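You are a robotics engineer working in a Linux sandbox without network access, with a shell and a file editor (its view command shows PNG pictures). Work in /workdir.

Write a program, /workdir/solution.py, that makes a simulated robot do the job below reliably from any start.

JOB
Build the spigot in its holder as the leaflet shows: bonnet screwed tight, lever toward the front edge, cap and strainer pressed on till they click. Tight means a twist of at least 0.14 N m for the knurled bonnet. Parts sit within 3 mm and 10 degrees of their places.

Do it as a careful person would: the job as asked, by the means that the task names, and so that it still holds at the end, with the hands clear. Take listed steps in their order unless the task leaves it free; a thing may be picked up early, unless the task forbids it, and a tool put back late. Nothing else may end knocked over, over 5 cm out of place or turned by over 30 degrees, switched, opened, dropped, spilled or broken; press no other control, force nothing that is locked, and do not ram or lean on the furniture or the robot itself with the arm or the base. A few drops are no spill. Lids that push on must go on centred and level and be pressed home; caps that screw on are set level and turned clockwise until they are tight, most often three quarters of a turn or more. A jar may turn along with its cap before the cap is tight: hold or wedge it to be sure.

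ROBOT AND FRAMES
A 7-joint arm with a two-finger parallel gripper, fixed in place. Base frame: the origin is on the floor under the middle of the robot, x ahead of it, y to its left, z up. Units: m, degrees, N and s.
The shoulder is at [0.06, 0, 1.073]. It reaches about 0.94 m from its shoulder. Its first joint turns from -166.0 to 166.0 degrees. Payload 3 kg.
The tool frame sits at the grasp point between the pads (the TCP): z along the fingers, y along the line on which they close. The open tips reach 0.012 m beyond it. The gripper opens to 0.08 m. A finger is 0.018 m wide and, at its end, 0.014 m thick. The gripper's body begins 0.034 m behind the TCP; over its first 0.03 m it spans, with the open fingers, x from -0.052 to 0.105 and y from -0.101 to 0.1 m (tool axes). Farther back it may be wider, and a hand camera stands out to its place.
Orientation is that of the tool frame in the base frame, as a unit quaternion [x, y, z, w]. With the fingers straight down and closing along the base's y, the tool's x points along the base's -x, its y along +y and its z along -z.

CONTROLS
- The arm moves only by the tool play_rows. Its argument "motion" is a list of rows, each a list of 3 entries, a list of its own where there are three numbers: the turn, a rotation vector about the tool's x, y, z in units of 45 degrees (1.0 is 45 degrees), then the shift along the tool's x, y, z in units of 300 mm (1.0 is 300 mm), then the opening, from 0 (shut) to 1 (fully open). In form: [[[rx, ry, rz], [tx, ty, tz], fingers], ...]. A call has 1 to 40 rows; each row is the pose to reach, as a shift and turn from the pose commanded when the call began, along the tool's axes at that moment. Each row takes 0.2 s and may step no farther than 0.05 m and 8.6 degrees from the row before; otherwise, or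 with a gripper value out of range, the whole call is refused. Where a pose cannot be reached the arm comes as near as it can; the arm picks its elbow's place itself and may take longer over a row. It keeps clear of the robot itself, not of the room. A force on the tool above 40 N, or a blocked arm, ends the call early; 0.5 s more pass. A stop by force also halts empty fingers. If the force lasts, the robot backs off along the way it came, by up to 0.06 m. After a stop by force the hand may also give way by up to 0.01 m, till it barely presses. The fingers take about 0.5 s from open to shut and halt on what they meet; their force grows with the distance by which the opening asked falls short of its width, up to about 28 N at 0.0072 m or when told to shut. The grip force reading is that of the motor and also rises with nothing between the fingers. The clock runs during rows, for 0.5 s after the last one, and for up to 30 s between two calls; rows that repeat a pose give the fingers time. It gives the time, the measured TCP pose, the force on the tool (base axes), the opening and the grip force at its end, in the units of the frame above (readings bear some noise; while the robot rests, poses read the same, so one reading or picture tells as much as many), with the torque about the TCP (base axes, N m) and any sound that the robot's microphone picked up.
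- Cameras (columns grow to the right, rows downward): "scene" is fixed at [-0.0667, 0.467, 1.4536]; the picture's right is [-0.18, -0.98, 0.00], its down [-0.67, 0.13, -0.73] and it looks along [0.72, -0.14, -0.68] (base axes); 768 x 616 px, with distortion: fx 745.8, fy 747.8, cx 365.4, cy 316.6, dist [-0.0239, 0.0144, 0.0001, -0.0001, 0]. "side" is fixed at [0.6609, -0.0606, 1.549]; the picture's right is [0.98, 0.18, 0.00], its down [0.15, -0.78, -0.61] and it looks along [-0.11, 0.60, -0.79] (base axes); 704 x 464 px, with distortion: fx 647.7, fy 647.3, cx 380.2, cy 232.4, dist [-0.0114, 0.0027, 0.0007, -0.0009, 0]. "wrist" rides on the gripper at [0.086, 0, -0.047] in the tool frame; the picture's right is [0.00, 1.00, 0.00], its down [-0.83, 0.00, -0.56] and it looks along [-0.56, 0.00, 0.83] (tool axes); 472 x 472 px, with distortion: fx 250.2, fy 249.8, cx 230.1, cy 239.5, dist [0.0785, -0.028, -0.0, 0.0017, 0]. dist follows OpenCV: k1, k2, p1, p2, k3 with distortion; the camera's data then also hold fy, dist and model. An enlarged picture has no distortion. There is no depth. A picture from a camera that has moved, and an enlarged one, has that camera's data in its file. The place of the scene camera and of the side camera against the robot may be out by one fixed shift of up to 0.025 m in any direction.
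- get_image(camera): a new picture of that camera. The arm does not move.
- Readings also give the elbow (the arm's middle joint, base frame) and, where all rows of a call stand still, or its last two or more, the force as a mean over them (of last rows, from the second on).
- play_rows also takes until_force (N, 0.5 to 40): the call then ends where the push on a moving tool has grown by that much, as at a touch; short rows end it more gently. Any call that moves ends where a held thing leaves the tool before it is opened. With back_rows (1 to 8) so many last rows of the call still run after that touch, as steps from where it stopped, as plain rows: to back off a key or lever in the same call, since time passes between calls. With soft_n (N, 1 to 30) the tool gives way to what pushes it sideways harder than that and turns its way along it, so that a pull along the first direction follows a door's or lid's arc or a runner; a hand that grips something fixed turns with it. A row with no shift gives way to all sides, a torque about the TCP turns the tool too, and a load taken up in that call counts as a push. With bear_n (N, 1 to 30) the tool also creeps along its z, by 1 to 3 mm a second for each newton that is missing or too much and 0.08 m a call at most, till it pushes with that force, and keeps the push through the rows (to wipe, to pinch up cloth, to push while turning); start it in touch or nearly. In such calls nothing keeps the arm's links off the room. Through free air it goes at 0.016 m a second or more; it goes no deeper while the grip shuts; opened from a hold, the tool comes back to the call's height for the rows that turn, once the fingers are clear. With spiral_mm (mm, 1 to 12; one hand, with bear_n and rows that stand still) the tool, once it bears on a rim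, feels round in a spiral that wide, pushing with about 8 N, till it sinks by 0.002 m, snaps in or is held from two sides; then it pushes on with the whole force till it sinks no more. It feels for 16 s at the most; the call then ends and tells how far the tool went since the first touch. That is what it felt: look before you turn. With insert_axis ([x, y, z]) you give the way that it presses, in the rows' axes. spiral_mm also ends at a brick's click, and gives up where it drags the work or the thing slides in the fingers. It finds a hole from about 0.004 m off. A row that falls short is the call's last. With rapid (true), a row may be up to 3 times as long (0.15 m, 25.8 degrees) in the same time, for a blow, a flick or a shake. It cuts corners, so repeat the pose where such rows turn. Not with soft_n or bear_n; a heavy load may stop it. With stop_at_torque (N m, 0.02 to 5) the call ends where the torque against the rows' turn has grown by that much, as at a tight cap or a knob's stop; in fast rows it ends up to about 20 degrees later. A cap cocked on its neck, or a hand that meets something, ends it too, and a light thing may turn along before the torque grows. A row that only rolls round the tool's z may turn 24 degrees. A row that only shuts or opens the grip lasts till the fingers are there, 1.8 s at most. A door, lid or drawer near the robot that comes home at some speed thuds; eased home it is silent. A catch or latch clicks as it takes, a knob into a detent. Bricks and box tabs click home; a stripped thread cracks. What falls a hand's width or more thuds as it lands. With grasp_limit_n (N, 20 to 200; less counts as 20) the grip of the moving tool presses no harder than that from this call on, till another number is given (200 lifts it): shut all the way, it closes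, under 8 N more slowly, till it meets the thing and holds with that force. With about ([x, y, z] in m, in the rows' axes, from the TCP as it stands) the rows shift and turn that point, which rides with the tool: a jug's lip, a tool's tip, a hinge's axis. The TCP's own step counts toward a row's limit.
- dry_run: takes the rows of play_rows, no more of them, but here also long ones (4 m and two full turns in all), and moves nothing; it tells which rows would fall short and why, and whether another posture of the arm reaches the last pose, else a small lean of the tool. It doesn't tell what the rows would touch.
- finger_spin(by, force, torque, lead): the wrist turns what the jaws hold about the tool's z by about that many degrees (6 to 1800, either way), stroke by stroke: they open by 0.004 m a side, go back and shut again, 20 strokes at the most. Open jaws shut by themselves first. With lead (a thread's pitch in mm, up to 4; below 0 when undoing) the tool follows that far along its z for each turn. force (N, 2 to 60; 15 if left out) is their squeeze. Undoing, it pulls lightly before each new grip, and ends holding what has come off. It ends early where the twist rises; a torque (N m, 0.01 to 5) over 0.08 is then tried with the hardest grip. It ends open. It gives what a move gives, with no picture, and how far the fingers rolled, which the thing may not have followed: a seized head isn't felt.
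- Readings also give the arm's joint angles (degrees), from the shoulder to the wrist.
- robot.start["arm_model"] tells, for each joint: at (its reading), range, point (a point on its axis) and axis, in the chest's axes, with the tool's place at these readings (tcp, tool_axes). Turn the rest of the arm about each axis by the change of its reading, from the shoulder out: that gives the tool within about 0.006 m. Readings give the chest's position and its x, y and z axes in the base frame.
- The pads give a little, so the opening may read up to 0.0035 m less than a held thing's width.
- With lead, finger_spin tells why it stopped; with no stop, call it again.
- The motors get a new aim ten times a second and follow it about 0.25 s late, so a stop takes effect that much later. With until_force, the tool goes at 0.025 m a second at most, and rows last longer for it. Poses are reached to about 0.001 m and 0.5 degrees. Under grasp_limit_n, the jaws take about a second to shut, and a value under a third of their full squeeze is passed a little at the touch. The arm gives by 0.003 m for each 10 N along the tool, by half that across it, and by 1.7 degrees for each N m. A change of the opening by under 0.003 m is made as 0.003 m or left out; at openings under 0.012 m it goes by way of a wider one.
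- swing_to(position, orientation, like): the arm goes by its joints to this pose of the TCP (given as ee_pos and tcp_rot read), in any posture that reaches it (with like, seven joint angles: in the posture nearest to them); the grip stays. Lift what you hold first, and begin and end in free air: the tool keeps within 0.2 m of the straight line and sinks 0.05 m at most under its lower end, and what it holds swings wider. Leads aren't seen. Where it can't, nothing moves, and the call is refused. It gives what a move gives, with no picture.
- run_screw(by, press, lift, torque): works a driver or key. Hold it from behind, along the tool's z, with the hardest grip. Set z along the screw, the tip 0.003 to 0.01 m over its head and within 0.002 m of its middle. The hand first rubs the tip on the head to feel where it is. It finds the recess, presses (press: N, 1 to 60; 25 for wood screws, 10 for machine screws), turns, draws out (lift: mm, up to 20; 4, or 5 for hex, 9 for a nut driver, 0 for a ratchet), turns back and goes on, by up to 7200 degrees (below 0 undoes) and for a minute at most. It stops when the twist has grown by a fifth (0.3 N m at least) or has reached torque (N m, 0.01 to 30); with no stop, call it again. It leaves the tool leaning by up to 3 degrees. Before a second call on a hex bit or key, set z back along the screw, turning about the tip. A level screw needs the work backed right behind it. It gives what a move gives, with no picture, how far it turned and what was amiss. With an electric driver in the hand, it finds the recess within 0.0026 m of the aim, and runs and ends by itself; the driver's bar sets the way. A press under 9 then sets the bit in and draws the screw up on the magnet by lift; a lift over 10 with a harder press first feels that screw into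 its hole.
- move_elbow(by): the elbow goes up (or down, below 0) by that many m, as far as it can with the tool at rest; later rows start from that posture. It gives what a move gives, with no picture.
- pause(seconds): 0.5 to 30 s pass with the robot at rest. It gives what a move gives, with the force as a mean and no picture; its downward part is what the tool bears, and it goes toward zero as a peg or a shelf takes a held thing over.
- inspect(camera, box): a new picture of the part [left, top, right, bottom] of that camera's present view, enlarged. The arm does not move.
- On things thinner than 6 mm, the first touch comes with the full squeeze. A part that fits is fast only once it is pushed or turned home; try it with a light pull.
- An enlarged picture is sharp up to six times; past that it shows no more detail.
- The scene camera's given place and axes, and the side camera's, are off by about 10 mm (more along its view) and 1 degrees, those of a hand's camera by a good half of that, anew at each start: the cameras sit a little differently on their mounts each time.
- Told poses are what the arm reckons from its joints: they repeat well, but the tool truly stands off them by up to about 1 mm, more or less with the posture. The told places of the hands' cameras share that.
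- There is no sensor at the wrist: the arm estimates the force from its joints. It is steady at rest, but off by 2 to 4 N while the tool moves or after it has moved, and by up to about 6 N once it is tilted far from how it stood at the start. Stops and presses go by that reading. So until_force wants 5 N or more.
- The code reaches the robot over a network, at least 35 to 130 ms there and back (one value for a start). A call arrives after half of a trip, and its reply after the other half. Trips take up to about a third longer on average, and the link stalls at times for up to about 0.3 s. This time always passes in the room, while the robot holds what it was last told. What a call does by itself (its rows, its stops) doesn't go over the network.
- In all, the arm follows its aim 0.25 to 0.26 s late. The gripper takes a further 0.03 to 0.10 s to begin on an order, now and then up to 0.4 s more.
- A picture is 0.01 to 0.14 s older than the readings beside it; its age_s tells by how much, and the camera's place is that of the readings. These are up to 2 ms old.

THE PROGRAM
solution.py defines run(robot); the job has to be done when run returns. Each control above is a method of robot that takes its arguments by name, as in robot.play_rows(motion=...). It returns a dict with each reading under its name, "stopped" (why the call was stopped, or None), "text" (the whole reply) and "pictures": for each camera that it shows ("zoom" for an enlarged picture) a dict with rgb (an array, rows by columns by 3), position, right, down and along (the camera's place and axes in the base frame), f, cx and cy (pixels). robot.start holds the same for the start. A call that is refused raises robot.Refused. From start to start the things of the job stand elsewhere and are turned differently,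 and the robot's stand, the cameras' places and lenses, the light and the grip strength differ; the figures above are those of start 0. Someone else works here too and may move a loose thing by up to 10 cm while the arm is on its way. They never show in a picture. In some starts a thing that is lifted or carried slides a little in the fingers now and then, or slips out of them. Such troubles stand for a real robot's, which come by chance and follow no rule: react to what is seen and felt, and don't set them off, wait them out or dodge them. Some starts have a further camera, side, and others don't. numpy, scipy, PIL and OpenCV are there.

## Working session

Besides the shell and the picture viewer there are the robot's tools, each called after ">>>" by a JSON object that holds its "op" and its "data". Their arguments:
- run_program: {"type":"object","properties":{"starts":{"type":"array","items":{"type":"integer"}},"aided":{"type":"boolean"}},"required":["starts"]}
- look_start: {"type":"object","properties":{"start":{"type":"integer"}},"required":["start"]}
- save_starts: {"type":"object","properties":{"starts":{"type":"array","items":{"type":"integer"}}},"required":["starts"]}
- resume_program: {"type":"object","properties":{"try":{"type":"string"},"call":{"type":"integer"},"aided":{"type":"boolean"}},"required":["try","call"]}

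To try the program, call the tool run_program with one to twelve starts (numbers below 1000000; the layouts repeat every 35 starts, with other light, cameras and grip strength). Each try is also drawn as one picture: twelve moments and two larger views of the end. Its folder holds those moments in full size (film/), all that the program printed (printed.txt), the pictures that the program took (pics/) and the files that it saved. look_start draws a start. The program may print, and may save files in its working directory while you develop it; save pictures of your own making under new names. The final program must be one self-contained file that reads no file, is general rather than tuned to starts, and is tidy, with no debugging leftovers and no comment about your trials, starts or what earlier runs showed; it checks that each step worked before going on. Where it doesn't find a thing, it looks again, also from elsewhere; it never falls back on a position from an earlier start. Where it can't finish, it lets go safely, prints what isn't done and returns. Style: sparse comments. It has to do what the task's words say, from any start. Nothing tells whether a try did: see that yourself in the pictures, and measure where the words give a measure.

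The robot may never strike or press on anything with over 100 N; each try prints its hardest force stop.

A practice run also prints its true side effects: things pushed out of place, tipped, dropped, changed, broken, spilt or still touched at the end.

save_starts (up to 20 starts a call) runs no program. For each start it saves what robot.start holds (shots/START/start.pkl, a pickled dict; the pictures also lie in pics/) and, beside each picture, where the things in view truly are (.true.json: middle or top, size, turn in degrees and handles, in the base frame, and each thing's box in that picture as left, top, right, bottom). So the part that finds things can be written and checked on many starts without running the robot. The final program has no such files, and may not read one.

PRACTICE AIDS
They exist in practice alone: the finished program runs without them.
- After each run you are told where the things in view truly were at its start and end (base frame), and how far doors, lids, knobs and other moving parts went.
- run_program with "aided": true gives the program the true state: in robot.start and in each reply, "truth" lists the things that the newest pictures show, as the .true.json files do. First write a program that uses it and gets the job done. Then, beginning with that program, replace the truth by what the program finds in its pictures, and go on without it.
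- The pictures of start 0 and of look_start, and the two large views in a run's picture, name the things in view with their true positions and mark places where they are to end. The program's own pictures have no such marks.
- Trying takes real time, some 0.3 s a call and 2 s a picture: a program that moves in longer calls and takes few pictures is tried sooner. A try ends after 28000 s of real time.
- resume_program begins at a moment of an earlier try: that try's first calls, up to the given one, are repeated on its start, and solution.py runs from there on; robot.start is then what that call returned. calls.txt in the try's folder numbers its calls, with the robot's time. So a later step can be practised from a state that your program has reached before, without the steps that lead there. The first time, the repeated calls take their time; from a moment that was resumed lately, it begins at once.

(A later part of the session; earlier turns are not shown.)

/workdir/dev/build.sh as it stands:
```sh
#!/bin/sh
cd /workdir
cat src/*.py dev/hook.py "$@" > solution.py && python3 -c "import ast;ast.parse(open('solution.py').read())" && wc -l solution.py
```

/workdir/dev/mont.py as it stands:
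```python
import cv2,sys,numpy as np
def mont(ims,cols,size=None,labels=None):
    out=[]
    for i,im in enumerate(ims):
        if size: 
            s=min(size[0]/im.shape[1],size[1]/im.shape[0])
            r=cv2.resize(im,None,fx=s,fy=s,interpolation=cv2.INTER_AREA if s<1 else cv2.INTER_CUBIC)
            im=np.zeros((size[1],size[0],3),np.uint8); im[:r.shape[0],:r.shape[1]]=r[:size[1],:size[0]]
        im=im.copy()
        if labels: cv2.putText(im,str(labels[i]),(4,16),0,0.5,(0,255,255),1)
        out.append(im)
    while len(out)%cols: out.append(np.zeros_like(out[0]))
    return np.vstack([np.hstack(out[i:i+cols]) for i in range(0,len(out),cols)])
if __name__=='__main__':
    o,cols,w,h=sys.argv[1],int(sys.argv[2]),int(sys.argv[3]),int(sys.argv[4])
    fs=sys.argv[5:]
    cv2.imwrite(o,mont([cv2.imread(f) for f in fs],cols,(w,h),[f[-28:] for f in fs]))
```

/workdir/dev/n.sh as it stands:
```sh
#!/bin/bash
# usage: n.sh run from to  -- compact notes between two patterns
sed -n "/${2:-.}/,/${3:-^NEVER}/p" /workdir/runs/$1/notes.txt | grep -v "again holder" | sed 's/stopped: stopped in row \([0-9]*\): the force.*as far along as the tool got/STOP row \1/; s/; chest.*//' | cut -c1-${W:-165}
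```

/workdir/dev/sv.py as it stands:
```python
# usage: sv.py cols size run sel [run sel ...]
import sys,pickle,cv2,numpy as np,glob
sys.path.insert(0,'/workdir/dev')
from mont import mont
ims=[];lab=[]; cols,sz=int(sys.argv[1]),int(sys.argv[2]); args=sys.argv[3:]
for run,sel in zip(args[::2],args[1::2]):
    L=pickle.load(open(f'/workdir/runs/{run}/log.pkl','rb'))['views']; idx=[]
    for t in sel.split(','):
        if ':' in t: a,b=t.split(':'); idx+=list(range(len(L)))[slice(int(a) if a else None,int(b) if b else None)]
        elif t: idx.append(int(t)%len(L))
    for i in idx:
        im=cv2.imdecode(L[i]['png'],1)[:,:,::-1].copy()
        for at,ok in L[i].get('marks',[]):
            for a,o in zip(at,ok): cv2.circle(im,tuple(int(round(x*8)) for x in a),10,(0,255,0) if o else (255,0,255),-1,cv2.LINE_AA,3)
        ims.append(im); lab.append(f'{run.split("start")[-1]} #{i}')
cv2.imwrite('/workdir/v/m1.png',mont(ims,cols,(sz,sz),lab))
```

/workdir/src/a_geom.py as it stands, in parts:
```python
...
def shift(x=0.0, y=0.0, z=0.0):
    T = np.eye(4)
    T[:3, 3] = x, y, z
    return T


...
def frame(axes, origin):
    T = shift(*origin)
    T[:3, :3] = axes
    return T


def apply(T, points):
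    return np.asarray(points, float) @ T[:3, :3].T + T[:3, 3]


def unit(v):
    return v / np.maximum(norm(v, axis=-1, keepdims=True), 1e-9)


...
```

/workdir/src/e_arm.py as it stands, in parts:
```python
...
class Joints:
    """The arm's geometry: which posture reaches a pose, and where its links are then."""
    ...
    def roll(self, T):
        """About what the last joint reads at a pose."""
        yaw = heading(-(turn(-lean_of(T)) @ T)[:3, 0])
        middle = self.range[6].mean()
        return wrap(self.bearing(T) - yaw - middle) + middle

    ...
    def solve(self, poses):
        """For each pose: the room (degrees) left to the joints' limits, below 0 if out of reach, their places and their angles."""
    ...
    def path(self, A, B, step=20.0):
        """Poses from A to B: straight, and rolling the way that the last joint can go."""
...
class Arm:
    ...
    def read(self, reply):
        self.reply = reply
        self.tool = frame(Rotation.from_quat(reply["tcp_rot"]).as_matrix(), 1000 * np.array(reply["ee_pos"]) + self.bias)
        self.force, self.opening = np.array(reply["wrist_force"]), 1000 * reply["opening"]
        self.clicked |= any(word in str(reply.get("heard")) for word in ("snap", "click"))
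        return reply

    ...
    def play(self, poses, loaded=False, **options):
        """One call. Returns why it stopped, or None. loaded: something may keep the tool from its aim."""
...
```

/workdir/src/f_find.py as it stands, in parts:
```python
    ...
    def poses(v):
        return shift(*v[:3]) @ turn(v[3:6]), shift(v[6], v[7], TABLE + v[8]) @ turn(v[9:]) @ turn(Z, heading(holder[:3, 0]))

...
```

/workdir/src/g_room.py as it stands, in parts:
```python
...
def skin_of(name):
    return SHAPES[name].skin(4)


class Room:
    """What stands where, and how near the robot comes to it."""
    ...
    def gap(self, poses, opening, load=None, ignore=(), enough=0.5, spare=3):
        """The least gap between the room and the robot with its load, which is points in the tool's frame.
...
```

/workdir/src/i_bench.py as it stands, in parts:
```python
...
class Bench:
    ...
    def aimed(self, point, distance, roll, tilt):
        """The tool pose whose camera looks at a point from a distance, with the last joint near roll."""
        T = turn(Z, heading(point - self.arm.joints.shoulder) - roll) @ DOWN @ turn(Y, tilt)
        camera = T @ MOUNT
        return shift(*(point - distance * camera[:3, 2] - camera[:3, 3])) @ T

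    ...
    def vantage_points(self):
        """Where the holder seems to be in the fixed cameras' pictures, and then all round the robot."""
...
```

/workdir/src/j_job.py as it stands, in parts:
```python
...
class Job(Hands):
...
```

```bash
cd /workdir; dev/n.sh 045_start16 "^c10[0-9] " "^c135" | head -60;  dev/n.sh 045_start17 "^c273" "^c350" | grep -v "push " | head -50
```

```text
c100    push -13.6 lag 11.6 [-0.1, -1.4, 19.8] [-0.5, 0.4, 11.8] False
c101    push -11.8 lag 11.8 [-0.3, -1.4, 20.1] [-0.7, 0.6, 9.5] False
c102    push -9.5 lag 11.4 [-0.4, -0.9, 19.6] [-0.8, 0.5, 6.6] False
c103    push -6.6 lag 10.9 [-2.2, -0.9, 19.8] [-0.6, 0.5, 3.6] False
c104    push -3.6 lag 11.2 [0.1, -1.0, 19.7] [-0.6, 0.7, 1.4] False
c105    push -1.4 lag 12.8 [-2.0, -3.2, 23.4] [-0.5, 0.6, 0.5] False
c106    push -0.5 lag 15.2 [-0.9, -1.3, 27.0] [-0.5, 0.6, 0.4] False
c110    again body [-0.07 -0.16 -0.00 | 0.0 -0.0 0.1] 0.67 #51
c111 liner on base [-0.0 -0.1 2.2 | z 0.001 0.011 1.000 yaw -180.0] 0.64 #52
c111 liner felt 0.44 seen 2.16
c111 liner press lean 0 roll -39
c114    again body [-0.04 0.21 0.01 | 0.0 -0.0 0.0] 0.66 #54
c116    push -6.0 lag 0.5 [0.1, -1.0, 0.6] [0.2, -0.1, 4.0] False
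c117    push -4.0 lag 0.9 [-0.3, -0.4, 2.7] [0.3, 0.2, 1.9] False
c118    push -1.9 lag 3.3 [0.4, -1.3, 6.0] [0.3, 0.2, 1.8] False
c119    push -1.8 lag 5.7 [-0.7, -3.6, 11.7] [0.3, 0.2, 1.7] False
c120    push -1.7 lag 8.2 [-1.6, -2.7, 15.1] [0.3, 0.2, 1.7] False
c121    push -1.7 lag 10.0 [-1.3, -2.9, 17.9] [-0.2, 0.2, 1.0] False
c122    push -1.0 lag 12.1 [-1.2, -2.1, 21.8] [-0.5, 0.0, 0.6] False
c123    push -0.6 lag 14.4 [-1.6, -3.5, 25.8] [-0.6, -0.2, 0.4] False
c124    stopped: stopped in row 2: the force on the tool passed its limit at 40 N (the readings are from after the stop); the commanded pose is now the measured one 
c128    again body [-0.26 0.22 0.01 | -0.0 0.0 -0.1] 0.72 #56
c129 liner on base [0.2 0.1 0.1 | z -0.034 -0.002 0.999 yaw -179.9] 0.69 #57
c129 liner felt -0.07 seen 0.15
c129    truth [('body', [0.336, 0.604, 0.792], 0.0, 0), ('liner', [0.336, 0.605, 0.794], 90.0, 3)]
c129 DONE liner
c129 core plan lean 29 roll -122 G [-1.1 -1.1 49.1 | z 0.343 0.343 -0.875 yaw -135.0] 10.00
c131    stayed 0.67 [-0.3, -0.9, 0.9] moved 0.67 [-0.3, -0.9, 0.9]
c131 core lies [86.6 543.8 739.8 | z 0.000 0.001 1.000 yaw 164.5] 0.70 change [-0.35 -0.94 0.89 | 0.0 0.0 8.8] #58
c131 core plan lean 25 roll -116 G [-1.2 -0.7 48.9 | z 0.366 0.211 -0.906 yaw -150.0] 10.00
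c134    stayed 0.75 [-0.0, 0.1, 0.0] moved 0.75 [-0.0, 0.1, 0.0]
c134 core lies [86.7 543.7 739.8 | z -0.003 0.000 1.000 yaw 163.5] 0.75 change [-0.05 0.05 0.03 | -0.1 0.2 -1.0] #59
c138 in hand [19.5 0.0 44.7 | z -0.436 -0.003 -0.900 yaw -146.6] 0.66 change [0.3, 0.3, -0.3] [-0.4, 0.4, -0.2] open 9.00 40.00 #60
c138 core deliver lean 26 roll 39 drop 0.0
c141 in hand [19.2 0.0 44.9 | z -0.431 -0.003 -0.902 yaw -146.7] 0.69 change [-0.3, 0.0, 0.2] [0.0, -0.3, -0.0] open 9.00 39.70 #61
c143    again body [-0.03 -0.03 0.00 | 0.0 0.0 -0.0] 0.71 #63
c145 in hand [19.2 0.0 44.9 | z -0.431 -0.003 -0.902 yaw -146.8] 0.68 change [0.0, 0.0, -0.0] [-0.0, 0.0, -0.1] open 9.00 40.20 #64
c148 in hand [19.1 0.0 45.0 | z -0.433 -0.004 -0.901 yaw -146.6] 0.56 change [-0.1, -0.0, 0.1] [0.0, 0.1, 0.2] open 9.00 39.90 #65
c148 core inserted [0.57 0.40 0.00 | -0.1 0.1 0.1] [0.2, 1.4, 1.2] False
c152    again body [0.39 0.09 0.00 | 0.0 0.0 -0.1] 0.68 #67
c153 core on base [-0.2 -0.3 -0.2 | z 0.010 0.002 1.000 yaw -179.0] 0.67 #68
c153 DONE core
c153 seal plan lean 9 roll -30 G [0.3 -0.5 8.4 | z -0.087 0.150 -0.985 yaw -60.0] 25.70
c155    stayed 0.74 [-0.2, 0.5, 0.3] moved 0.74 [-0.2, 0.5, 0.3]
c155 seal lies [488.1 662.4 754.6 | z -0.000 0.024 1.000 yaw -33.8] 0.74 change [-0.19 0.52 0.30 | 0.1 0.0 0.1] #69
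c155 seal plan lean 9 roll -30 G [0.3 -0.5 8.4 | z -0.087 0.150 -0.985 yaw -60.0] 25.70
c158    stayed 0.68 [0.1, 0.0, 0.6] moved 0.68 [0.1, 0.0, 0.6]
c158 seal lies [488.2 662.3 755.3 | z -0.001 0.020 1.000 yaw -33.7] 0.69 change [0.12 -0.02 0.69 | 0.2 0.1 0.2] #70
c162 in hand [0.7 -0.1 8.6 | z -0.154 -0.008 -0.988 yaw -179.9] 0.60 change [0.0, 0.4, 0.3] [-0.5, -0.6, 0.2] open 24.50 40.20 #71
c162 seal deliver lean 9 roll -43 drop 22.0
c164 in hand [0.7 -0.0 8.6 | z -0.157 -0.013 -0.987 yaw -179.8] 0.62 change [0.0, 0.1, -0.0] [-0.3, 0.2, 0.1] open 24.50 39.40 #72
c166    again body [0.01 -0.10 0.00 | -0.0 -0.0 0.1] 0.68 #74
c167    again core [-0.09 0.09 0.00 | 0.0 -0.1 0.5] 0.54 #75
c169 in hand [0.7 -0.1 8.7 | z -0.154 -0.016 -0.988 yaw -179.8] 0.61 change [0.0, -0.0, 0.0] [-0.2, -0.2, 0.1] open 24.50 40.50 #76
c172 in hand [0.7 -0.1 8.6 | z -0.157 -0.012 -0.988 yaw -179.8] 0.64 change [0.0, -0.0, -0.0] [0.2, 0.2, -0.1] open 24.50 40.10 #77
c172 seal inserted [0.39 -0.64 24.81 | -0.0 -0.0 -0.0] [-1.3, -0.7, 5.5] False
c177    again body [-0.11 -0.03 0.01 | -0.0 -0.0 -0.0] 0.58 #79
c178    again core [0.00 0.18 0.00 | -0.1 0.2 -0.2] 0.48 #80
c179 seal on base [0.3 0.5 11.6 | z 0.059 0.025 0.998 yaw 105.0] 0.74 #81
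c179 seal press lean 1 roll -41
c273 lever on base [-0.12 0.06 0.48 | 1.4 -0.7 0.1] 0.65 #119
c273 lever yaw 82.28 core 82.20 [('core', [0.586, 0.505, 0.811], -98.0, 0), ('seal', [0.587, 0.505, 0.811], -118.0, 0), ('lever', [0.607, 0.502, 0.829], 82.0, 1), ('
c273 lever plan lean 2 roll -129 G [-0.0 -0.0 18.6 | z 0.000 0.000 -1.000 yaw -90.0] 19.90
c275    stayed 0.59 [-0.2, -0.2, -0.1] moved 0.59 [-0.2, -0.2, -0.1]
c275 lever lies [587.4 504.9 823.1 | z 0.028 -0.015 0.999 yaw 82.6] 0.59 change [-0.16 -0.24 -0.08 | -0.0 -0.0 0.1] #120
c275 lever plan lean 2 roll -129 G [-0.0 -0.0 18.6 | z 0.000 0.000 -1.000 yaw -90.0] 19.90
c278    stayed 0.69 [0.1, 0.2, -0.0] moved 0.69 [0.1, 0.2, -0.0]
c278 lever lies [587.3 505.0 823.1 | z 0.028 -0.015 0.999 yaw 82.6] 0.69 change [0.08 0.16 -0.03 | 0.0 -0.0 0.0] #121
c282    turned [2.2, -0.5, -0.1] [17.0, 33.0, 1.0]
c286    again body [0.37 -0.07 -0.00 | -0.0 -0.0 -3.3] 0.67 #123
c287    again core [-0.33 -0.34 -0.00 | 0.1 -0.2 0.6] 0.72 #124
c288 lever on base [0.17 0.02 0.59 | 0.6 0.1 0.2] 0.22 #125
c291    again body [-0.07 0.14 0.00 | -0.0 0.0 -0.3] 0.77 #127
c292    again core [0.07 0.02 -0.00 | 0.0 0.0 -0.1] 0.62 #128
c293 lever on base [0.11 0.03 0.00 | 0.4 0.1 -0.5] 0.21 #129
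c296    again body [0.11 -0.02 -0.00 | 0.0 0.0 0.2] 0.79 #131
c297    again core [-0.01 0.07 0.00 | 0.0 -0.1 0.6] 0.63 #132
c298 lever on base [0.12 0.02 0.43 | 0.7 0.2 -0.4] 0.22 #133
c301    again body [-0.08 -0.06 -0.00 | -0.0 -0.0 -0.1] 0.76 #135
c302    again core [0.07 0.08 0.00 | -0.0 0.0 0.3] 0.64 #136
c303 lever on base [-0.16 -0.04 3.01 | -1.0 0.8 -0.0] 0.25 #137
c303 AGAIN the lever is not on its base
c307 spot [-150.00 -0.00 14.00 | 0.0 0.0 -0.2] None 0 #139
c308 spot [-260.00 -90.00 14.00 | 0.0 0.0 -0.2] None 0 #140
c309 spot [5.00 -65.00 14.00 | 0.0 0.0 -0.2] None 0 #141
c310 spot [-45.00 -210.00 14.00 | 0.0 0.0 -0.2] None 0 #142
c311 spot [-75.00 -85.00 14.00 | 0.0 0.0 -0.2] None 0 #143
c312 spot [-125.00 -210.00 14.00 | 0.0 0.0 -0.2] None 0 #144
c313 spot [-265.00 5.00 14.00 | 0.0 0.0 -0.2] None 0 #145
c314 spot [-255.00 -60.00 14.00 | 0.0 0.0 -0.2] None 0 #146
c315 spot [-95.00 -210.00 14.00 | 0.0 0.0 -0.2] None 0 #147
c321       try [587.08 504.73 822.56 | 1.8 -0.1 1.6] [6.8, 7.1, 8.2] [10.0, 10.0, 10.0] -0.15
c321       try [587.07 504.73 822.57 | 1.8 -0.1 1.6] [6.9, 7.1, 8.2] [10.0, 10.0, 10.0] -0.14
c321       try [587.08 504.73 822.57 | 1.8 -0.1 1.6] [6.8, 7.1, 8.2] [10.0, 10.0, 10.0] -0.15
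c321       try [587.08 504.73 822.56 | 1.8 -0.1 1.6] [6.8, 7.1, 8.2] [10.0, 10.0, 10.0] -0.15
c321 examined lever [-0.00 0.00 -0.32 | 0.0 0.0 -0.2] [587.08 504.73 822.56 | 1.8 -0.1 1.6] 0.77 #148
c321 lever plan lean 2 roll -48 G [-0.0 -0.0 18.6 | z 0.000 0.000 -1.000 yaw -90.0] 19.90
c323    stayed 0.67 [-0.0, 0.2, 0.0] moved 0.67 [-0.0, 0.2, 0.0]
c323 lever lies [587.07 504.90 822.61 | 1.8 -0.1 1.8] 0.67 change [-0.00 0.17 0.04 | -0.0 -0.0 0.2] #151
c323 lever plan lean 2 roll -48 G [-0.0 -0.0 18.6 | z 0.000 0.000 -1.000 yaw -90.0] 19.90
c326    stayed 0.57 [0.4, 0.0, 0.1] moved 0.57 [0.4, 0.0, 0.1]
c326 lever lies [587.43 504.94 822.77 | 1.8 -0.1 1.7] 0.57 change [0.37 0.03 0.15 | 0.0 -0.0 -0.1] #152
c330 in hand [0.0 -0.3 18.9 | z -0.004 0.003 -1.000 yaw -90.3] 0.76 change [-0.0, 0.1, 0.1] [0.0, 0.1, -0.2] open 18.80 31.60 #153
c330 lever deliver lean 0 roll -44 drop 0.0
c332 in hand [-0.0 -0.2 19.0 | z -0.004 0.005 -1.000 yaw -90.4] 0.70 change [-0.0, 0.0, 0.1] [0.1, 0.0, -0.1] open 18.80 31.60 #154
c334    again body [-0.00 -0.09 -0.01 | 0.0 -0.0 0.2] 0.65 #156
c335    again core [-0.07 0.08 -0.00 | 0.0 -0.1 1.5] 0.63 #157
c337 in hand [0.0 -0.3 19.0 | z -0.004 0.005 -1.000 yaw -90.3] 0.72 change [0.0, -0.1, -0.1] [0.0, -0.0, 0.1] open 18.80 32.00 #158
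c340 in hand [0.0 -0.3 18.8 | z -0.002 0.005 -1.000 yaw -90.3] 0.64 change [-0.0, 0.0, -0.1] [-0.0, -0.1, -0.0] open 18.80 32.40 #159
c340 lever inserted [0.18 0.42 0.25 | 0.3 -0.0 0.1] [1.8, -0.8, 1.9] False
```

```bash
cd /workdir; cat > dev/run_e1.py <<'E'


def run(robot):
    job = Job(robot); arm = job.arm
    point = next(job.vantage_points())
    goals = [job.aimed(point, 405 / np.cos(np.radians(tilt - 34)), roll, tilt) for tilt in (58, 66) for roll in (-160, -130)]
    slack, _, angles = arm.joints.solve(goals)
    print(slack, angles.round())
    goal = goals[0]
    def swing(goal, like):
        try:
            r = arm.read(arm.robot.swing_to(position=((goal[:3, 3] - arm.bias) / 1000).tolist(), orientation=Rotation.from_matrix(goal[:3, :3]).as_quat().tolist(), like=list(map(float, like))))
            arm.aim = arm.tool; print('swung', r['joint angles'], r['elbow']); return True
        except robot.Refused as e: print('refused', e)
    swing(goal, angles[0])
    print('here canonical', arm.joints.solve([arm.tool])[2].round(), arm.reply['joint angles'], arm.reply['elbow'], arm.joints.solve([arm.tool])[1][0, 3])
    r = arm.read(arm.robot.move_elbow(by=0.2)); print(r['text'][:200], r['joint angles'], r['elbow'])
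    swing(arm.tool, arm.joints.solve([arm.tool])[2][0])
    for T in arm.joints.path(arm.aim, goal, 40):
        arm.play([T]); print(arm.reply['joint angles'], arm.reply['elbow'], arm.joints.solve([arm.tool])[2].round())
    r = arm.read(arm.robot.move_elbow(by=0.2)); print(r['text'][:200], r['joint angles'], r['elbow'])
    swing(arm.tool, arm.joints.solve([arm.tool])[2][0])
E
dev/build.sh dev/run_e1.py; python3 dev/sv.py 3 500 045_start17 125,129,151
```

```text
2114 solution.py
```

>>> {"op": "run_program", "data": {"starts": [14]}}

```text
start 14: the program crashed; ended at 21 s after 26 calls; force stops 0; side effects: none; picture: runs/046_start14/film.png
truly, at the start (base frame, m): spigot body middle [0.048, 0.653, 0.758], turned 12.0 degrees; valve liner middle [0.16, 0.639, 0.755], turned -30.0 degrees; valve core middle [0.067, 0.561, 0.773], turned -139.0 degrees; stem seal middle [0.359, 0.805, 0.755], turned 11.0 degrees; spigot lever middle [0.287, 0.555, 0.746], turned 88.0 degrees; shank gasket middle [0.37, 0.751, 0.762], turned -79.0 degrees; knurled bonnet middle [0.097, 0.728, 0.75], turned -42.0 degrees; stem cap middle [0.404, 0.585, 0.748], turned -18.0 degrees; mesh strainer middle [0.385, 0.696, 0.757], turned 178.0 degrees; gift bottle middle [-0.077, 0.615, 0.812], turned -25.0 degrees; carrying handle middle [-0.245, 0.576, 0.761], turned 90.0 degrees; handle rest middle [-0.245, 0.575, 0.749], turned 0.0 degrees
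truly, at the end (base frame, m): spigot body middle [0.048, 0.653, 0.758], turned 12.0 degrees; valve liner middle [0.16, 0.639, 0.755], turned -30.0 degrees; valve core middle [0.067, 0.561, 0.773], turned -139.0 degrees; stem seal middle [0.359, 0.805, 0.755], turned 11.0 degrees; spigot lever middle [0.287, 0.555, 0.746], turned 88.0 degrees; shank gasket middle [0.37, 0.751, 0.762], turned -79.0 degrees; knurled bonnet middle [0.097, 0.728, 0.75], turned -42.0 degrees; stem cap middle [0.404, 0.585, 0.748], turned -18.0 degrees; mesh strainer middle [0.385, 0.696, 0.757], turned 178.0 degrees; gift bottle middle [-0.077, 0.615, 0.812], turned -25.0 degrees; gift bottle middle [-0.077, 0.7, 0.812], turned 0.0 degrees; carrying handle middle [-0.245, 0.576, 0.761], turned 90.0 degrees; handle rest middle [-0.245, 0.575, 0.749], turned 0.0 degrees; gift bottle middle [-0.077, 0.785, 0.812], turned 25.0 degrees
.  71.]]
[49.9, -47.3, 57.7, 142.4, 33.8, 59.9, 27.6] [-0.1241, -0.1099, 1.3198] [[115. -24.  -0. 144. -15.  53.  65.]]
[46.1, -51.1, 59.9, 142.6, 37.8, 60.4, 17.5] [-0.144, -0.1091, 1.3039] [[114. -24.  -1. 144. -17.  52.  59.]]
[45.0, -51.4, 60.7, 143.1, 38.0, 58.4, 10.3] [-0.1479, -0.1061, 1.302] [[113. -24.  -1. 145. -19.  50.  53.]]
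[43.0, -53.2, 61.8, 143.5, 40.1, 57.3, 1.3] [-0.1582, -0.103, 1.2939] [[112. -24.  -1. 145. -20.  49.  47.]]
[39.2, -57.2, 63.8, 143.3, 44.6, 58.5, -8.6] [-0.1769, -0.0978, 1.2751] [[111. -23.  -1. 146. -22.  48.  41.]]
[37.4, -59.1, 65.0, 143.6, 46.6, 57.3, -16.9] [-0.1871, -0.0939, 1.265] [[110. -23.  -1. 146. -25.  46.  35.]]
[35.4, -61.1, 66.3, 143.9, 49.0, 56.4, -25.3] [-0.1958, -0.0891, 1.255] [[109. -23.  -1. 146. -27.  45.  30.]]
[32.7, -64.3, 67.5, 143.9, 52.8, 57.0, -35.2] [-0.209, -0.0821, 1.238] [[108. -22.  -1. 147. -29.  43.  23.]]
[30.3, -67.9, 68.7, 144.0, 57.0, 57.4, -44.5] [-0.2218, -0.076, 1.22] [[107. -22.  -1. 147. -31.  41.  18.]]
[27.9, -71.0, 69.7, 143.9, 60.7, 58.1, -53.7] [-0.2319, -0.067, 1.203] [[106. -22.  -1. 147. -33.  39.  12.]]
[24.9, -76.3, 70.6, 143.7, 65.7, 60.5, -62.8] [-0.2451, -0.0559, 1.1742] [[105. -21.  -1. 147. -36.  38.   7.]]
[22.6, -80.5, 71.3, 143.7, 70.0, 62.0, -72.0] [-0.254, -0.0459, 1.151] [[103. -21.  -1. 148. -39.  36.   2.]]
[18.8, -88.7, 71.5, 143.3, 75.9, 67.1, -81.2] [-0.264, -0.028, 1.1072] [[102. -20.  -1. 147. -42.  35.  -3.]]
[18.8, -88.6, 71.4, 143.3, 75.9, 67.1, -81.0] [-0.264, -0.028, 1.1072] [[102. -20.  -1. 147. -42.  35.  -3.]]
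Traceback (most recent call last):
  File "solution.py", line 2112, in run
    arm.play([T]); print(arm.reply['joint angles'], arm.reply['elbow'], arm.joints.solve([arm.tool])[2].round())
    ~~~~~~~~^^^^^
  File "solution.py", line 699, in play
    reply = self.read(self.robot.play_rows(motion=self.rows(poses), **options))
                      ~~~~~~~~~~~~~~~~~~~~^^^^^^^^^^^^^^^^^^^^^^^^^^^^^^^^^^^^
  File "solution.py", line 2078, in call
    r = f(**kw); _CALLS[0] += 1
Refused: row 1 steps farther than a row can; nothing moved
```

View /workdir/v/m1.png

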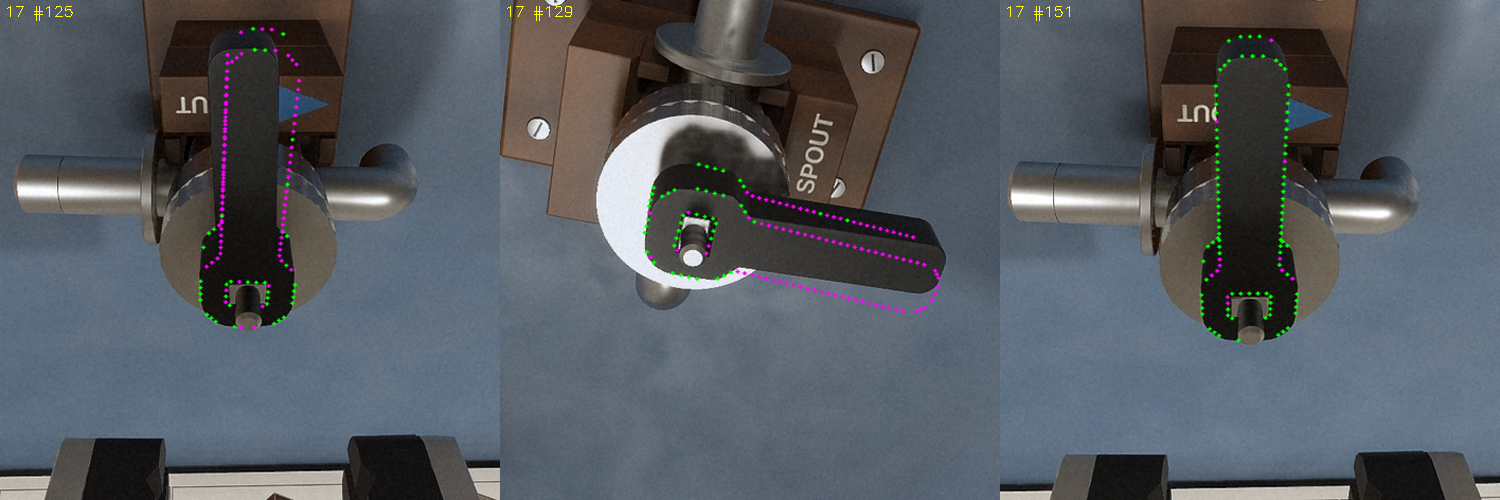

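```bash
cd /workdir; head -12 runs/046_start14/printed.txt | cut -c1-600; cat src/d_vision.py | sed -n 95,199p
```

```text
[37.92064023 59.32950787 26.86687711 50.89219529] [[  87.   -4.   -3.  136. -107.   23.  -57.]
 [ 105.   13.   -3.  115.  -71.   59.  -62.]
 [  94.  -13.   -3.  147. -116.   35.  -45.]
 [ 113.   13.   -3.  117.  -75.   69.  -54.]]
refused it found no way there; nothing moved
here canonical [[122. -23.   0. 139.   0.  64. 119.]] [62.5, -39.0, 51.2, 137.3, 31.0, 72.4, 96.1] [-0.0699, -0.1111, 1.3509] [  84.87774749  -41.53449038 1396.02166605]
time_s: 1.2
ee_pos: [-0.1632, 0.3569, 1.0949]
tcp_rot: [0.0, 1.0, 0.0, 0.0]
wrist_force: [0.6, -0.9, 1.3]
moment: [0.02, 0.01, 0.06]
opening: 0.08
    u, v = np.clip(at, 0, np.array(image.shape[1::-1]) - 1.001).T
    i, j = v.astype(int), u.astype(int)
    a, b = v - i, u - j
    return (image[i, j] * (1 - b) + image[i, j + 1] * b) * (1 - a) + (image[i + 1, j] * (1 - b) + image[i + 1, j + 1] * b) * a


def visible(shape, T, view):
    """The edge points and tangents of a shape, in its own frame, that a view would show."""
    points, tangents = shape.edges(apply(inv(T), view.eye))
    placed = apply(T, points)
    keep = view.inside(view.project(placed))
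    keep &= abs(np.sum(unit(placed - view.eye) * (tangents @ T[:3, :3].T), 1)) < 0.97
    keep[keep] = ~hidden(placed[keep], view.eye, [(shape, T, -0.08)] + view.screens)
    return points[keep], tangents[keep]


def gaps(view, T, points, tangents, reach):
    at, normal = view.normals(apply(T, points), tangents @ T[:3, :3].T)
    return normal, view.nearest(at, normal, reach)


def pull(view, T, points, tangents, about, reach):
    """The normal equations by which a view's edges shift a pose and turn it about a point."""
    pixels = max(reach * view.scale(about), 1.2)
    normal, gap = gaps(view, T, points, tangents, pixels)
    ok = np.isfinite(gap)
    placed, n = apply(T, points[ok]), normal[ok]
    p = (placed - view.eye) @ view.pose[:3, :3]
    g = np.c_[n, -np.sum(n * p[:, :2], 1) / p[:, 2]] * (view.f / p[:, 2:]) @ view.pose[:3, :3].T
    J = np.c_[g, np.radians(np.cross(placed - about, g))]
    w = 0.5 / (1 + (2.5 * gap[ok] / pixels) ** 2) ** 2 / max(1, pixels / 2) ** 2
    return (J.T * w) @ J, (J.T * w) @ gap[ok]


def refine(shape, T, views, slack, reaches=(1.5, 0.8, 0.4, 0.25), prior=None, axes=np.eye(3)):
    """Fits a pose to the edges. slack: how far it may be from prior along axes (mm) and about them (degrees).

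    Returns the pose and the share of its edges that the views show."""
    prior = T if prior is None else prior
    free = np.kron(np.eye(2), axes) * np.array(slack, float)
    scaled = np.linalg.pinv(free)
    for reach in reaches:
        seen = [(view, *visible(shape, T, view)) for view in views]
        for _ in range(3):
            about = apply(T, shape.middle)
            A, b = np.eye(6), -scaled @ np.r_[about - apply(prior, shape.middle), rotvec(T @ inv(prior))]
            for view, points, tangents in seen:
                stiffness, force = pull(view, T, points, tangents, about, reach)
                A, b = A + free.T @ stiffness @ free, b + free.T @ force
            T = nudge(T, free @ np.linalg.solve(A, b), about)
    return T, support(shape, T, views, seen)


def support(shape, T, views, seen=None, reach=0.2):
    hits, count = 0.0, 8
    for view, points, tangents in seen or [(view, *visible(shape, T, view)) for view in views]:
        pixels = max(reach * view.scale(apply(T, shape.middle)), 1.2)
        gap = gaps(view, T, points, tangents, pixels)[1]
        hits += np.nansum(np.clip(1.3 - abs(gap) / pixels, 0, 1))
        count += len(points)
    return hits / count


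def swivel(shape, T, views, period):
    """The best fit among the turns of T about its own z: (pose, support)."""
    reach = 1.3 if period == 360 else 0.4
    turns = sorted((T @ turn(Z, a) for a in range(0, period or 1, 3)), key=lambda P: -support(shape, P, views, reach=reach))
    fits = [refine(shape, P, views, (0.5, 0.5, 0.2, 0.3, 0.3, 3), (reach, 0.5, 0.25), axes=T[:3, :3]) for P in [T] + turns[:4]]
    return max(fits, key=lambda fit: fit[1])


def sweep(shape, T, views, offsets, blur):
    """Coarse scores of the pose T shifted by each of offsets; blur is the gap (mm) that still counts."""
    score, count = np.zeros(len(offsets)), np.full(len(offsets), 6.0)
    for view in views:
        points, tangents = visible(shape, T, view)
        stride = max(1, len(points) // 90)
        placed = apply(T, points[::stride])
        normal = view.normals(placed, tangents[::stride] @ T[:3, :3].T)[1]
        at = view.project(placed + offsets[:, None])
        inside = view.inside(at)
        pixels = max(blur * view.scale(apply(T, shape.middle)), 1.5)
        score += (np.clip(1 - view.edge_distance(at, normal) / pixels, 0, 1) * inside).sum(1)
        count += len(placed)
    return score / count


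def candidates(shape, guesses, views, step, keep):
    """The likeliest poses among the guesses, each a pose and the offsets to try it at, which lie step apart."""
    found = []
    for T, offsets in guesses:
        score = sweep(shape, T, views, offsets, 1.3 * step)
        for _ in range(max(2, keep // len(guesses))):
            k = score.argmax()
            found.append((score[k], shift(*offsets[k]) @ T))
            score[norm(offsets - offsets[k], axis=1) < 1.8 * step] = -1
    return [T for _, T in sorted(found, key=lambda item: -item[0])[:keep]]


def search(shape, guesses, views, extent, step, slack, keep=4):
    """The best fit within extent (mm along x, y, z) of any of the guesses: (pose, support)."""
    reaches = [r for r in (3.2, 1.6, 0.8) if r < 1.7 * step] + [0.4, 0.25]
    found = candidates(shape, [(T, grid(extent, step)) for T in guesses], views, step, keep)
    fits = [refine(shape, T, views, slack, reaches) for T in found]
    return max(fits, key=lambda fit: fit[1])
```

```bash
cd /workdir; sed -n 12,26p runs/046_start14/printed.txt | cut -c1-400; python3 - <<'E'
import pickle,glob
for s in range(35):
    d=pickle.load(open(f'shots/{s}/start.pkl','rb')); print(s,d['joint angles'],d['ee_pos'])
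E
```

```text
opening: 0.08
grasp_force: 0.0
joint angles: [65.0, -37.2, 49.4, 13 [65.0, -37.2, 49.4, 137.5, 29.0, 71.3, 97.8] [-0.0589, -0.108, 1.3569]
refused it found no way there; nothing moved
[65.7, -36.6, 48.7, 138.3, 27.1, 69.2, 91.5] [-0.0559, -0.1071, 1.3589] [[121. -23.  -0. 140.  -2.  63. 116.]]
[65.4, -36.9, 48.4, 138.9, 26.5, 67.7, 84.6] [-0.057, -0.1072, 1.359] [[121. -24.  -0. 140.  -3.  62. 109.]]
[62.6, -38.3, 50.1, 139.3, 27.4, 66.9, 76.6] [-0.067, -0.1079, 1.3541] [[120. -24.  -0. 141.  -5.  61. 103.]]
[62.0, -39.0, 50.3, 140.2, 27.0, 65.0, 69.3] [-0.0702, -0.1098, 1.352] [[119. -24.  -0. 141.  -6.  60.  96.]]
[59.5, -40.4, 51.8, 140.5, 27.7, 64.2, 61.2] [-0.0798, -0.11, 1.3469] [[118. -24.  -0. 142.  -8.  59.  90.]]
[57.2, -41.9, 53.4, 141.0, 28.7, 62.9, 53.2] [-0.09, -0.1108, 1.341] [[118. -24.  -0. 142. -10.  57.  84.]]
[56.3, -42.2, 53.6, 141.7, 28.8, 61.1, 46.1] [-0.093, -0.1101, 1.3398] [[117. -24.  -0. 143. -11.  56.  78.]]
[54.0, -43.7, 55.1, 142.1, 30.0, 60.0, 37.7] [-0.1031, -0.1089, 1.334] [[116. -24.  -0. 143. -13.  55.  71.]]
[49.9, -47.3, 57.7, 142.4, 33.8, 59.9, 27.6] [-0.1241, -0.1099, 1.3198] [[115. -24.  -0. 144. -15.  53.  65.]]
[46.1, -51.1, 59.9, 142.6, 37.8, 60.4, 17.5] [-0.144, -0.1091, 1.3039] [[114. -24.  -1. 144. -17.  52.  59.]]
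[45.0, -51.4, 60.7, 143.1, 38.0, 58.4, 10.3] [-0.1479, -0.1061, 1.302] [[113. -24.  -1. 145. -19.  50.  53.]]
0 [11.7, -28.9, -0.1, 158.0, -0.1, 50.9, 11.7] [0.4097, 0.0722, 1.0046]
1 [22.3, -36.5, 0.4, 147.9, 0.2, 68.5, 22.5] [0.387, 0.137, 1.106]
2 [52.1, -3.9, 0.5, 124.4, 0.1, 59.5, 52.6] [0.3768, 0.4143, 1.063]
3 [66.6, -28.5, 1.3, 153.3, 0.8, 55.2, 67.4] [0.1997, 0.3451, 1.0319]
4 [-12.0, -22.7, -1.7, 139.4, -0.7, 63.2, -13.2] [0.4703, -0.1007, 1.0901]
5 [10.1, -28.7, 1.1, 142.9, 0.6, 65.9, 10.8] [0.4447, 0.0766, 1.1006]
6 [40.0, -17.1, 0.0, 141.4, 0.0, 55.7, 39.9] [0.3955, 0.2811, 1.0442]
7 [18.5, -7.0, 0.2, 137.1, 0.0, 50.0, 18.7] [0.5131, 0.1531, 1.0058]
8 [0.0, -36.1, -0.8, 150.6, -0.6, 65.6, -0.3] [0.4117, -0.0056, 1.0861]
9 [66.6, -9.5, 20.6, 128.6, 3.8, 60.4, 85.0] [0.078, 0.4947, 1.0722]
10 [48.2, -0.4, 0.1, 129.5, 0.0, 50.8, 48.4] [0.4045, 0.3872, 1.0038]
11 [68.6, -10.8, 0.4, 132.2, 0.1, 58.7, 69.0] [0.2324, 0.4485, 1.0626]
12 [57.9, -4.2, 0.2, 121.7, 0.0, 62.5, 58.0] [0.3377, 0.4461, 1.0828]
13 [15.4, -13.1, 0.3, 143.6, 0.1, 49.5, 15.6] [0.4858, 0.1193, 1.0057]
14 [62.5, -39.0, 51.2, 137.3, 31.0, 72.4, 96.1] [-0.1632, 0.3569, 1.0949]
15 [72.8, -15.3, 10.7, 133.5, 3.2, 61.5, 81.6] [0.1067, 0.4605, 1.0822]
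16 [32.4, -8.4, 0.0, 129.0, 0.0, 59.4, 32.5] [0.4789, 0.2661, 1.0661]
17 [9.2, -19.1, 0.2, 143.5, 0.1, 55.5, 9.3] [0.4806, 0.069, 1.0425]
18 [73.9, -8.3, 9.7, 124.3, 1.6, 63.9, 82.8] [0.1127, 0.5032, 1.0958]
19 [75.6, -11.7, 0.5, 132.6, 0.1, 59.1, 76.1] [0.1743, 0.4628, 1.0662]
20 [66.2, -34.1, 28.8, 149.1, 17.6, 62.7, 82.3] [0.014, 0.3731, 1.062]
21 [28.7, -15.8, 0.0, 144.9, -0.1, 50.8, 28.8] [0.4387, 0.2077, 1.0148]
22 [12.3, -14.4, -27.1, 138.8, -8.0, 54.3, -9.4] [0.5003, -0.1228, 1.0325]
23 [62.2, -24.6, 38.3, 145.4, 18.2, 55.8, 87.5] [-0.0248, 0.4098, 1.0291]
24 [27.4, -16.9, 0.1, 148.5, 0.1, 48.4, 27.5] [0.43, 0.1928, 0.9994]
25 [67.2, -7.9, 0.1, 130.6, 0.1, 57.3, 67.3] [0.2503, 0.4556, 1.0522]
26 [23.3, -26.3, 1.7, 155.1, 1.0, 51.1, 24.2] [0.3984, 0.1576, 1.0095]
27 [-2.2, -21.5, -1.5, 144.9, -0.5, 56.6, -3.2] [0.4742, -0.0271, 1.0476]
28 [32.2, -8.1, 0.1, 130.2, -0.1, 58.0, 32.2] [0.4777, 0.2638, 1.057]
29 [16.1, -34.4, 0.6, 152.7, 0.4, 61.8, 16.4] [0.3993, 0.1019, 1.0636]
30 [47.4, -19.4, 0.3, 135.0, 0.1, 64.4, 47.6] [0.3579, 0.3274, 1.1003]
31 [18.4, -39.4, -6.5, 154.7, -4.6, 64.7, 15.3] [0.3875, 0.0658, 1.0719]
32 [26.3, -34.9, -3.4, 152.3, -2.0, 62.5, 24.2] [0.3869, 0.1369, 1.0685]
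33 [31.6, -21.6, 0.6, 137.1, 0.3, 64.6, 32.1] [0.424, 0.23, 1.0996]
34 [77.1, -34.2, 1.3, 146.3, 0.8, 67.9, 77.9] [0.1325, 0.3581, 1.1058]
```

View /workdir/runs/045_start14/film.png

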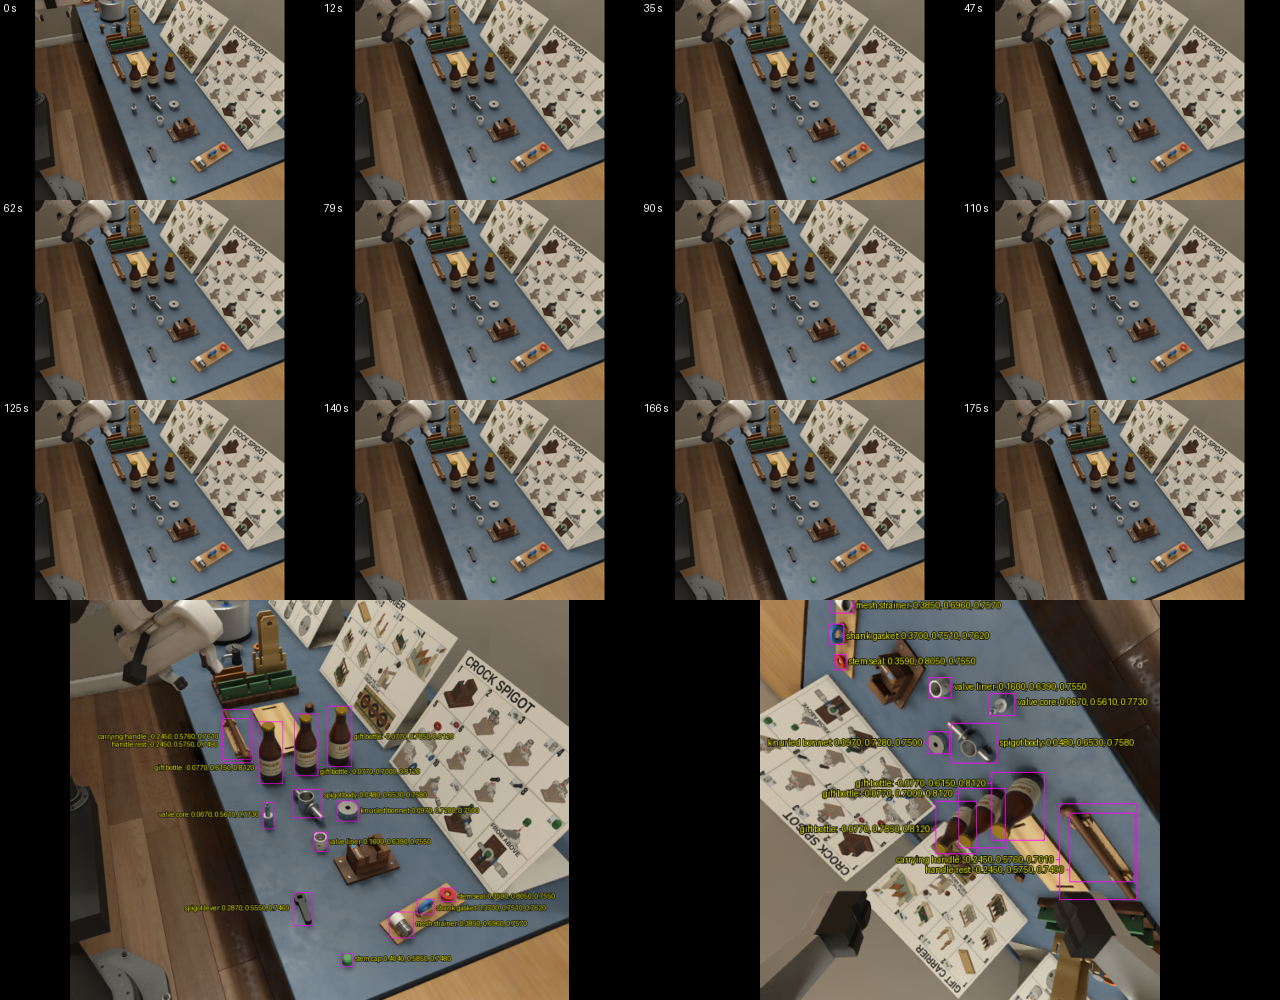

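```bash
cd /workdir; python3 - <<'E'
import pickle,glob,numpy as np
for f in sorted(glob.glob('runs/04[1245]_start*/log.pkl')):
    try: d=pickle.load(open(f,'rb'))
    except Exception as e: continue
    J=np.array([v['joints'] for v in d['views']])
    print(f.split('/')[1],'j1 %.0f..%.0f'%(J[:,0].min(),J[:,0].max()),'j2 %.0f..%.0f'%(J[:,1].min(),J[:,1].max()),'j3 %.0f..%.0f'%(J[:,2].min(),J[:,2].max()), open(f.replace('log.pkl','calls.txt')).read().count('swing_to'), open(f.replace('log.pkl','calls.txt')).read().count('move_elbow'))
E
```

```text
041_start0 j1 -4..43 j2 -11..67 j3 5..45 0 0
041_start1 j1 25..90 j2 -20..69 j3 -39..36 0 0
041_start3 j1 22..79 j2 -8..73 j3 -26..35 0 0
041_start4 j1 -28..10 j2 -26..80 j3 -4..38 0 0
042_start10 j1 -21..55 j2 -17..71 j3 -48..26 0 0
042_start11 j1 8..84 j2 -20..72 j3 -36..36 0 0
042_start4 j1 -21..12 j2 -7..80 j3 -6..34 0 0
042_start5 j1 12..67 j2 -19..75 j3 -15..38 0 0
042_start6 j1 28..70 j2 -16..62 j3 -31..13 0 0
042_start7 j1 10..88 j2 -18..71 j3 -32..46 0 0
042_start8 j1 -114..72 j2 -59..76 j3 -20..142 0 0
042_start9 j1 15..80 j2 -17..67 j3 -29..30 0 0
044_start12 j1 6..75 j2 -17..70 j3 -29..39 0 0
044_start13 j1 18..60 j2 -6..85 j3 -2..44 0 0
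044_start14 j1 19..19 j2 -88..-88 j3 72..72 0 0
044_start15 j1 8..67 j2 -15..76 j3 -32..40 0 0
044_start4 j1 -22..10 j2 -14..82 j3 -4..35 0 0
044_start6 j1 -4..70 j2 -16..63 j3 -31..28 0 0
044_start8 j1 15..64 j2 -13..82 j3 -21..39 0 0
044_start9 j1 21..78 j2 -17..69 j3 -29..35 0 0
045_start14 j1 19..19 j2 -88..-88 j3 72..72 0 13
045_start16 j1 25..108 j2 -12..73 j3 -39..36 1 0
045_start17 j1 -3..90 j2 -22..78 j3 -45..44 1 0
045_start18 j1 5..93 j2 -19..67 j3 -37..43 1 0
045_start19 j1 26..113 j2 -29..57 j3 -54..31 1 0
045_start2 j1 12..112 j2 -32..62 j3 -57..37 1 0
045_start4 j1 -9..30 j2 -6..80 j3 -25..20 1 0
045_start8 j1 10..68 j2 -13..76 j3 -26..39 1 0
```

```bash
cd /workdir; export OMP_NUM_THREADS=1; cat > dev/t41.py <<'E'
exec(open('dev/lib.py').read())
import re
def note(*a): pass
def parse(s):
    n=[float(x) for x in re.findall(r'-?\d+\.?\d*',s)]; z=unit(np.array(n[3:6])); h=np.array([np.cos(np.radians(n[6])),np.sin(np.radians(n[6])),0]); x=unit(h-Z*(h@z)/z[2])
    return frame(np.transpose([x,np.cross(z,x),z]),np.array(n[:3]))
run=sys.argv[1]; d=pickle.load(open(f'runs/{run}/state_cap.pkl','rb')); room=Room(Joints(d['start'])); room.level=d['level']; room.poses.update(d['poses']); del room.poses['gasket']
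L=open(f'runs/{run}/notes.txt').read().split('\n'); k=[i for i,l in enumerate(L) if 'no route' in l][0]
print('\n'.join(l[:200] for l in L[k-8:k+1]))
A,B=map(parse,re.findall(r'\[.*?\]',L[k])); held=parse(re.findall(r'\[.*?\]',[l for l in L[:k] if 'in hand' in l][-1])[0]); load=apply(held,skin_of('gasket'))
op=float(sys.argv[2])
print('ends',room.gap([A],op,load,enough=-3,spare=-2),room.gap([B],op,load,enough=-3,spare=-2), room.joints.roll(A), room.joints.roll(B))
for height in min(A[2,3],B[2,3])+np.array([0,30,70,120,210]):
    up,over=(shift(z=max(height-T[2,3],0))@T for T in (A,B))
    print(height,room.gap([up]+room.joints.path(up,over,15),op,load,enough=-9),[round(room.gap([T],op,load,enough=-9,spare=-2),1) for T in room.joints.path(A,up,15)],[round(room.gap([T],op,load,enough=-9,spare=-2),1) for T in room.joints.path(over,B,15)])
E
python3 dev/t41.py 045_start18 5; python3 dev/t41.py 045_start8 5
```

```text
c310 gasket plan lean 0 roll 2 G [-9.0 19.4 0.0 | z 1.000 -0.000 -0.000 yaw -90.0] 6.10
c312    stayed 0.88 [-0.5, -0.2, 0.2] moved 0.88 [-0.5, -0.2, 0.2]
c312 gasket lies [501.1 555.6 762.2 | z 0.748 -0.664 0.004 yaw -41.1] 0.88 change [-0.54 -0.28 0.15 | 0.8 -0.0 -0.0] #143
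c312 gasket plan lean 0 roll 3 G [-9.0 19.4 0.0 | z 1.000 -0.000 -0.000 yaw -90.0] 6.10
c315    stayed 0.88 [0.0, -0.1, -0.1] moved 0.84 [-0.4, -2.2, -0.1]
c315 gasket lies [501.0 555.6 762.2 | z 0.745 -0.667 0.002 yaw -40.9] 0.88 change [0.02 -0.07 -0.12 | 0.2 0.1 -0.0] #144
c319 in hand [21.4 0.2 8.9 | z 0.013 -1.000 0.006 yaw 70.3] 0.84 change [1.9, 0.4, -0.1] [-0.3, -0.0, 0.5] open 5.60 36.10 #145
c319 gasket deliver lean 20 roll 9 drop 20.0
c319    no route [514.1 570.3 796.2 | z 0.003 -0.002 -1.000 yaw -131.6] [450.7 510.3 793.5 | z -0.229 -0.248 -0.941 yaw -133.9]
ends 18.144547860858438 3.521457886249163 3.1439879770952643 5.906709266043521
793.5 3.521457886249731 [np.float64(18.1)] [np.float64(3.5)]
823.5 6.630978332156495 [np.float64(19.7), 30] [np.float64(5.1), np.float64(2.7), np.float64(3.5)]
863.5 30 [np.float64(19.7), 30, 30, 30, 30] [30, np.float64(18.3), np.float64(5.8), np.float64(1.1), np.float64(3.5)]
913.5 30 [np.float64(19.8), 30, 30, 30, 30, 30, 30, 30] [30, 30, 30, 30, np.float64(29.6), np.float64(16.3), np.float64(5.1), np.float64(0.8), np.float64(3.5)]
1003.5 30 [np.float64(19.8), 30, 30, 30, 30, 30, 30, 30, 30, 30, 30, 30, 30, 30] [30, 30, 30, 30, 30, 30, 30, 30, 30, 30, 30, np.float64(18.3), np.float64(5.8), np.float64(1.1), np.float64(3.5)]
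c334 gasket plan lean 30 roll -54 G [-18.8 11.6 0.0 | z 0.866 0.500 -0.000 yaw -60.0] 6.10
c336    stayed 0.82 [0.2, -0.1, -0.6] moved 0.82 [0.2, -0.1, -0.6]
c336 gasket lies [656.2 563.2 760.9 | z 0.999 0.043 -0.009 yaw -177.7] 0.81 change [0.19 -0.07 -0.55 | -0.5 -0.1 -0.0] #160
c336 gasket plan lean 30 roll -54 G [-18.8 11.6 0.0 | z 0.866 0.500 -0.000 yaw -60.0] 6.10
c339    stayed 0.77 [0.1, 2.7, -0.2] moved 0.79 [0.1, 2.4, -0.2]
c339 gasket lies [655.9 565.9 760.8 | z 0.999 0.044 -0.016 yaw -177.4] 0.80 change [0.11 2.64 -0.17 | -0.1 0.4 -0.0] #161
c343 in hand [22.0 0.2 9.1 | z -0.012 -1.000 0.004 yaw -0.2] 0.70 change [2.0, -0.1, -1.6] [0.1, -0.0, -0.7] open 5.50 25.80 #162
c343 gasket deliver lean 15 roll -38 drop 20.0
c343    no route [655.8 577.6 804.5 | z -0.029 0.499 -0.866 yaw -87.8] [606.3 525.4 794.4 | z -0.008 -0.257 -0.966 yaw -93.4]
ends 11.579524612843215 4.173049417303627 -53.899877030762156 -40.18505424105709
794.4 4.173049417303627 [np.float64(11.6)] [np.float64(4.2)]
824.4 6.487096789803125 [np.float64(18.1), np.float64(20.9)] [np.float64(5.0), np.float64(3.0), np.float64(4.2)]
864.4 30 [np.float64(18.2), np.float64(24.8), 30, 30] [30, np.float64(18.2), np.float64(5.7), np.float64(1.9), np.float64(4.2)]
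914.4 30 [np.float64(18.1), np.float64(24.8), np.float64(28.4), 30, 30, 30, 30, 30] [30, 30, 30, 30, np.float64(29.5), np.float64(16.2), np.float64(5.0), np.float64(1.4), np.float64(4.2)]
1004.4 -inf [np.float64(18.2), np.float64(24.8), 30, 30, 30, 30, 30, 30, 30, 30, 30, 30, 30, 30] [30, 30, 30, 30, 30, 30, 30, 30, 30, 30, 30, np.float64(18.2), np.float64(5.7), np.float64(1.9), np.float64(4.2)]
```

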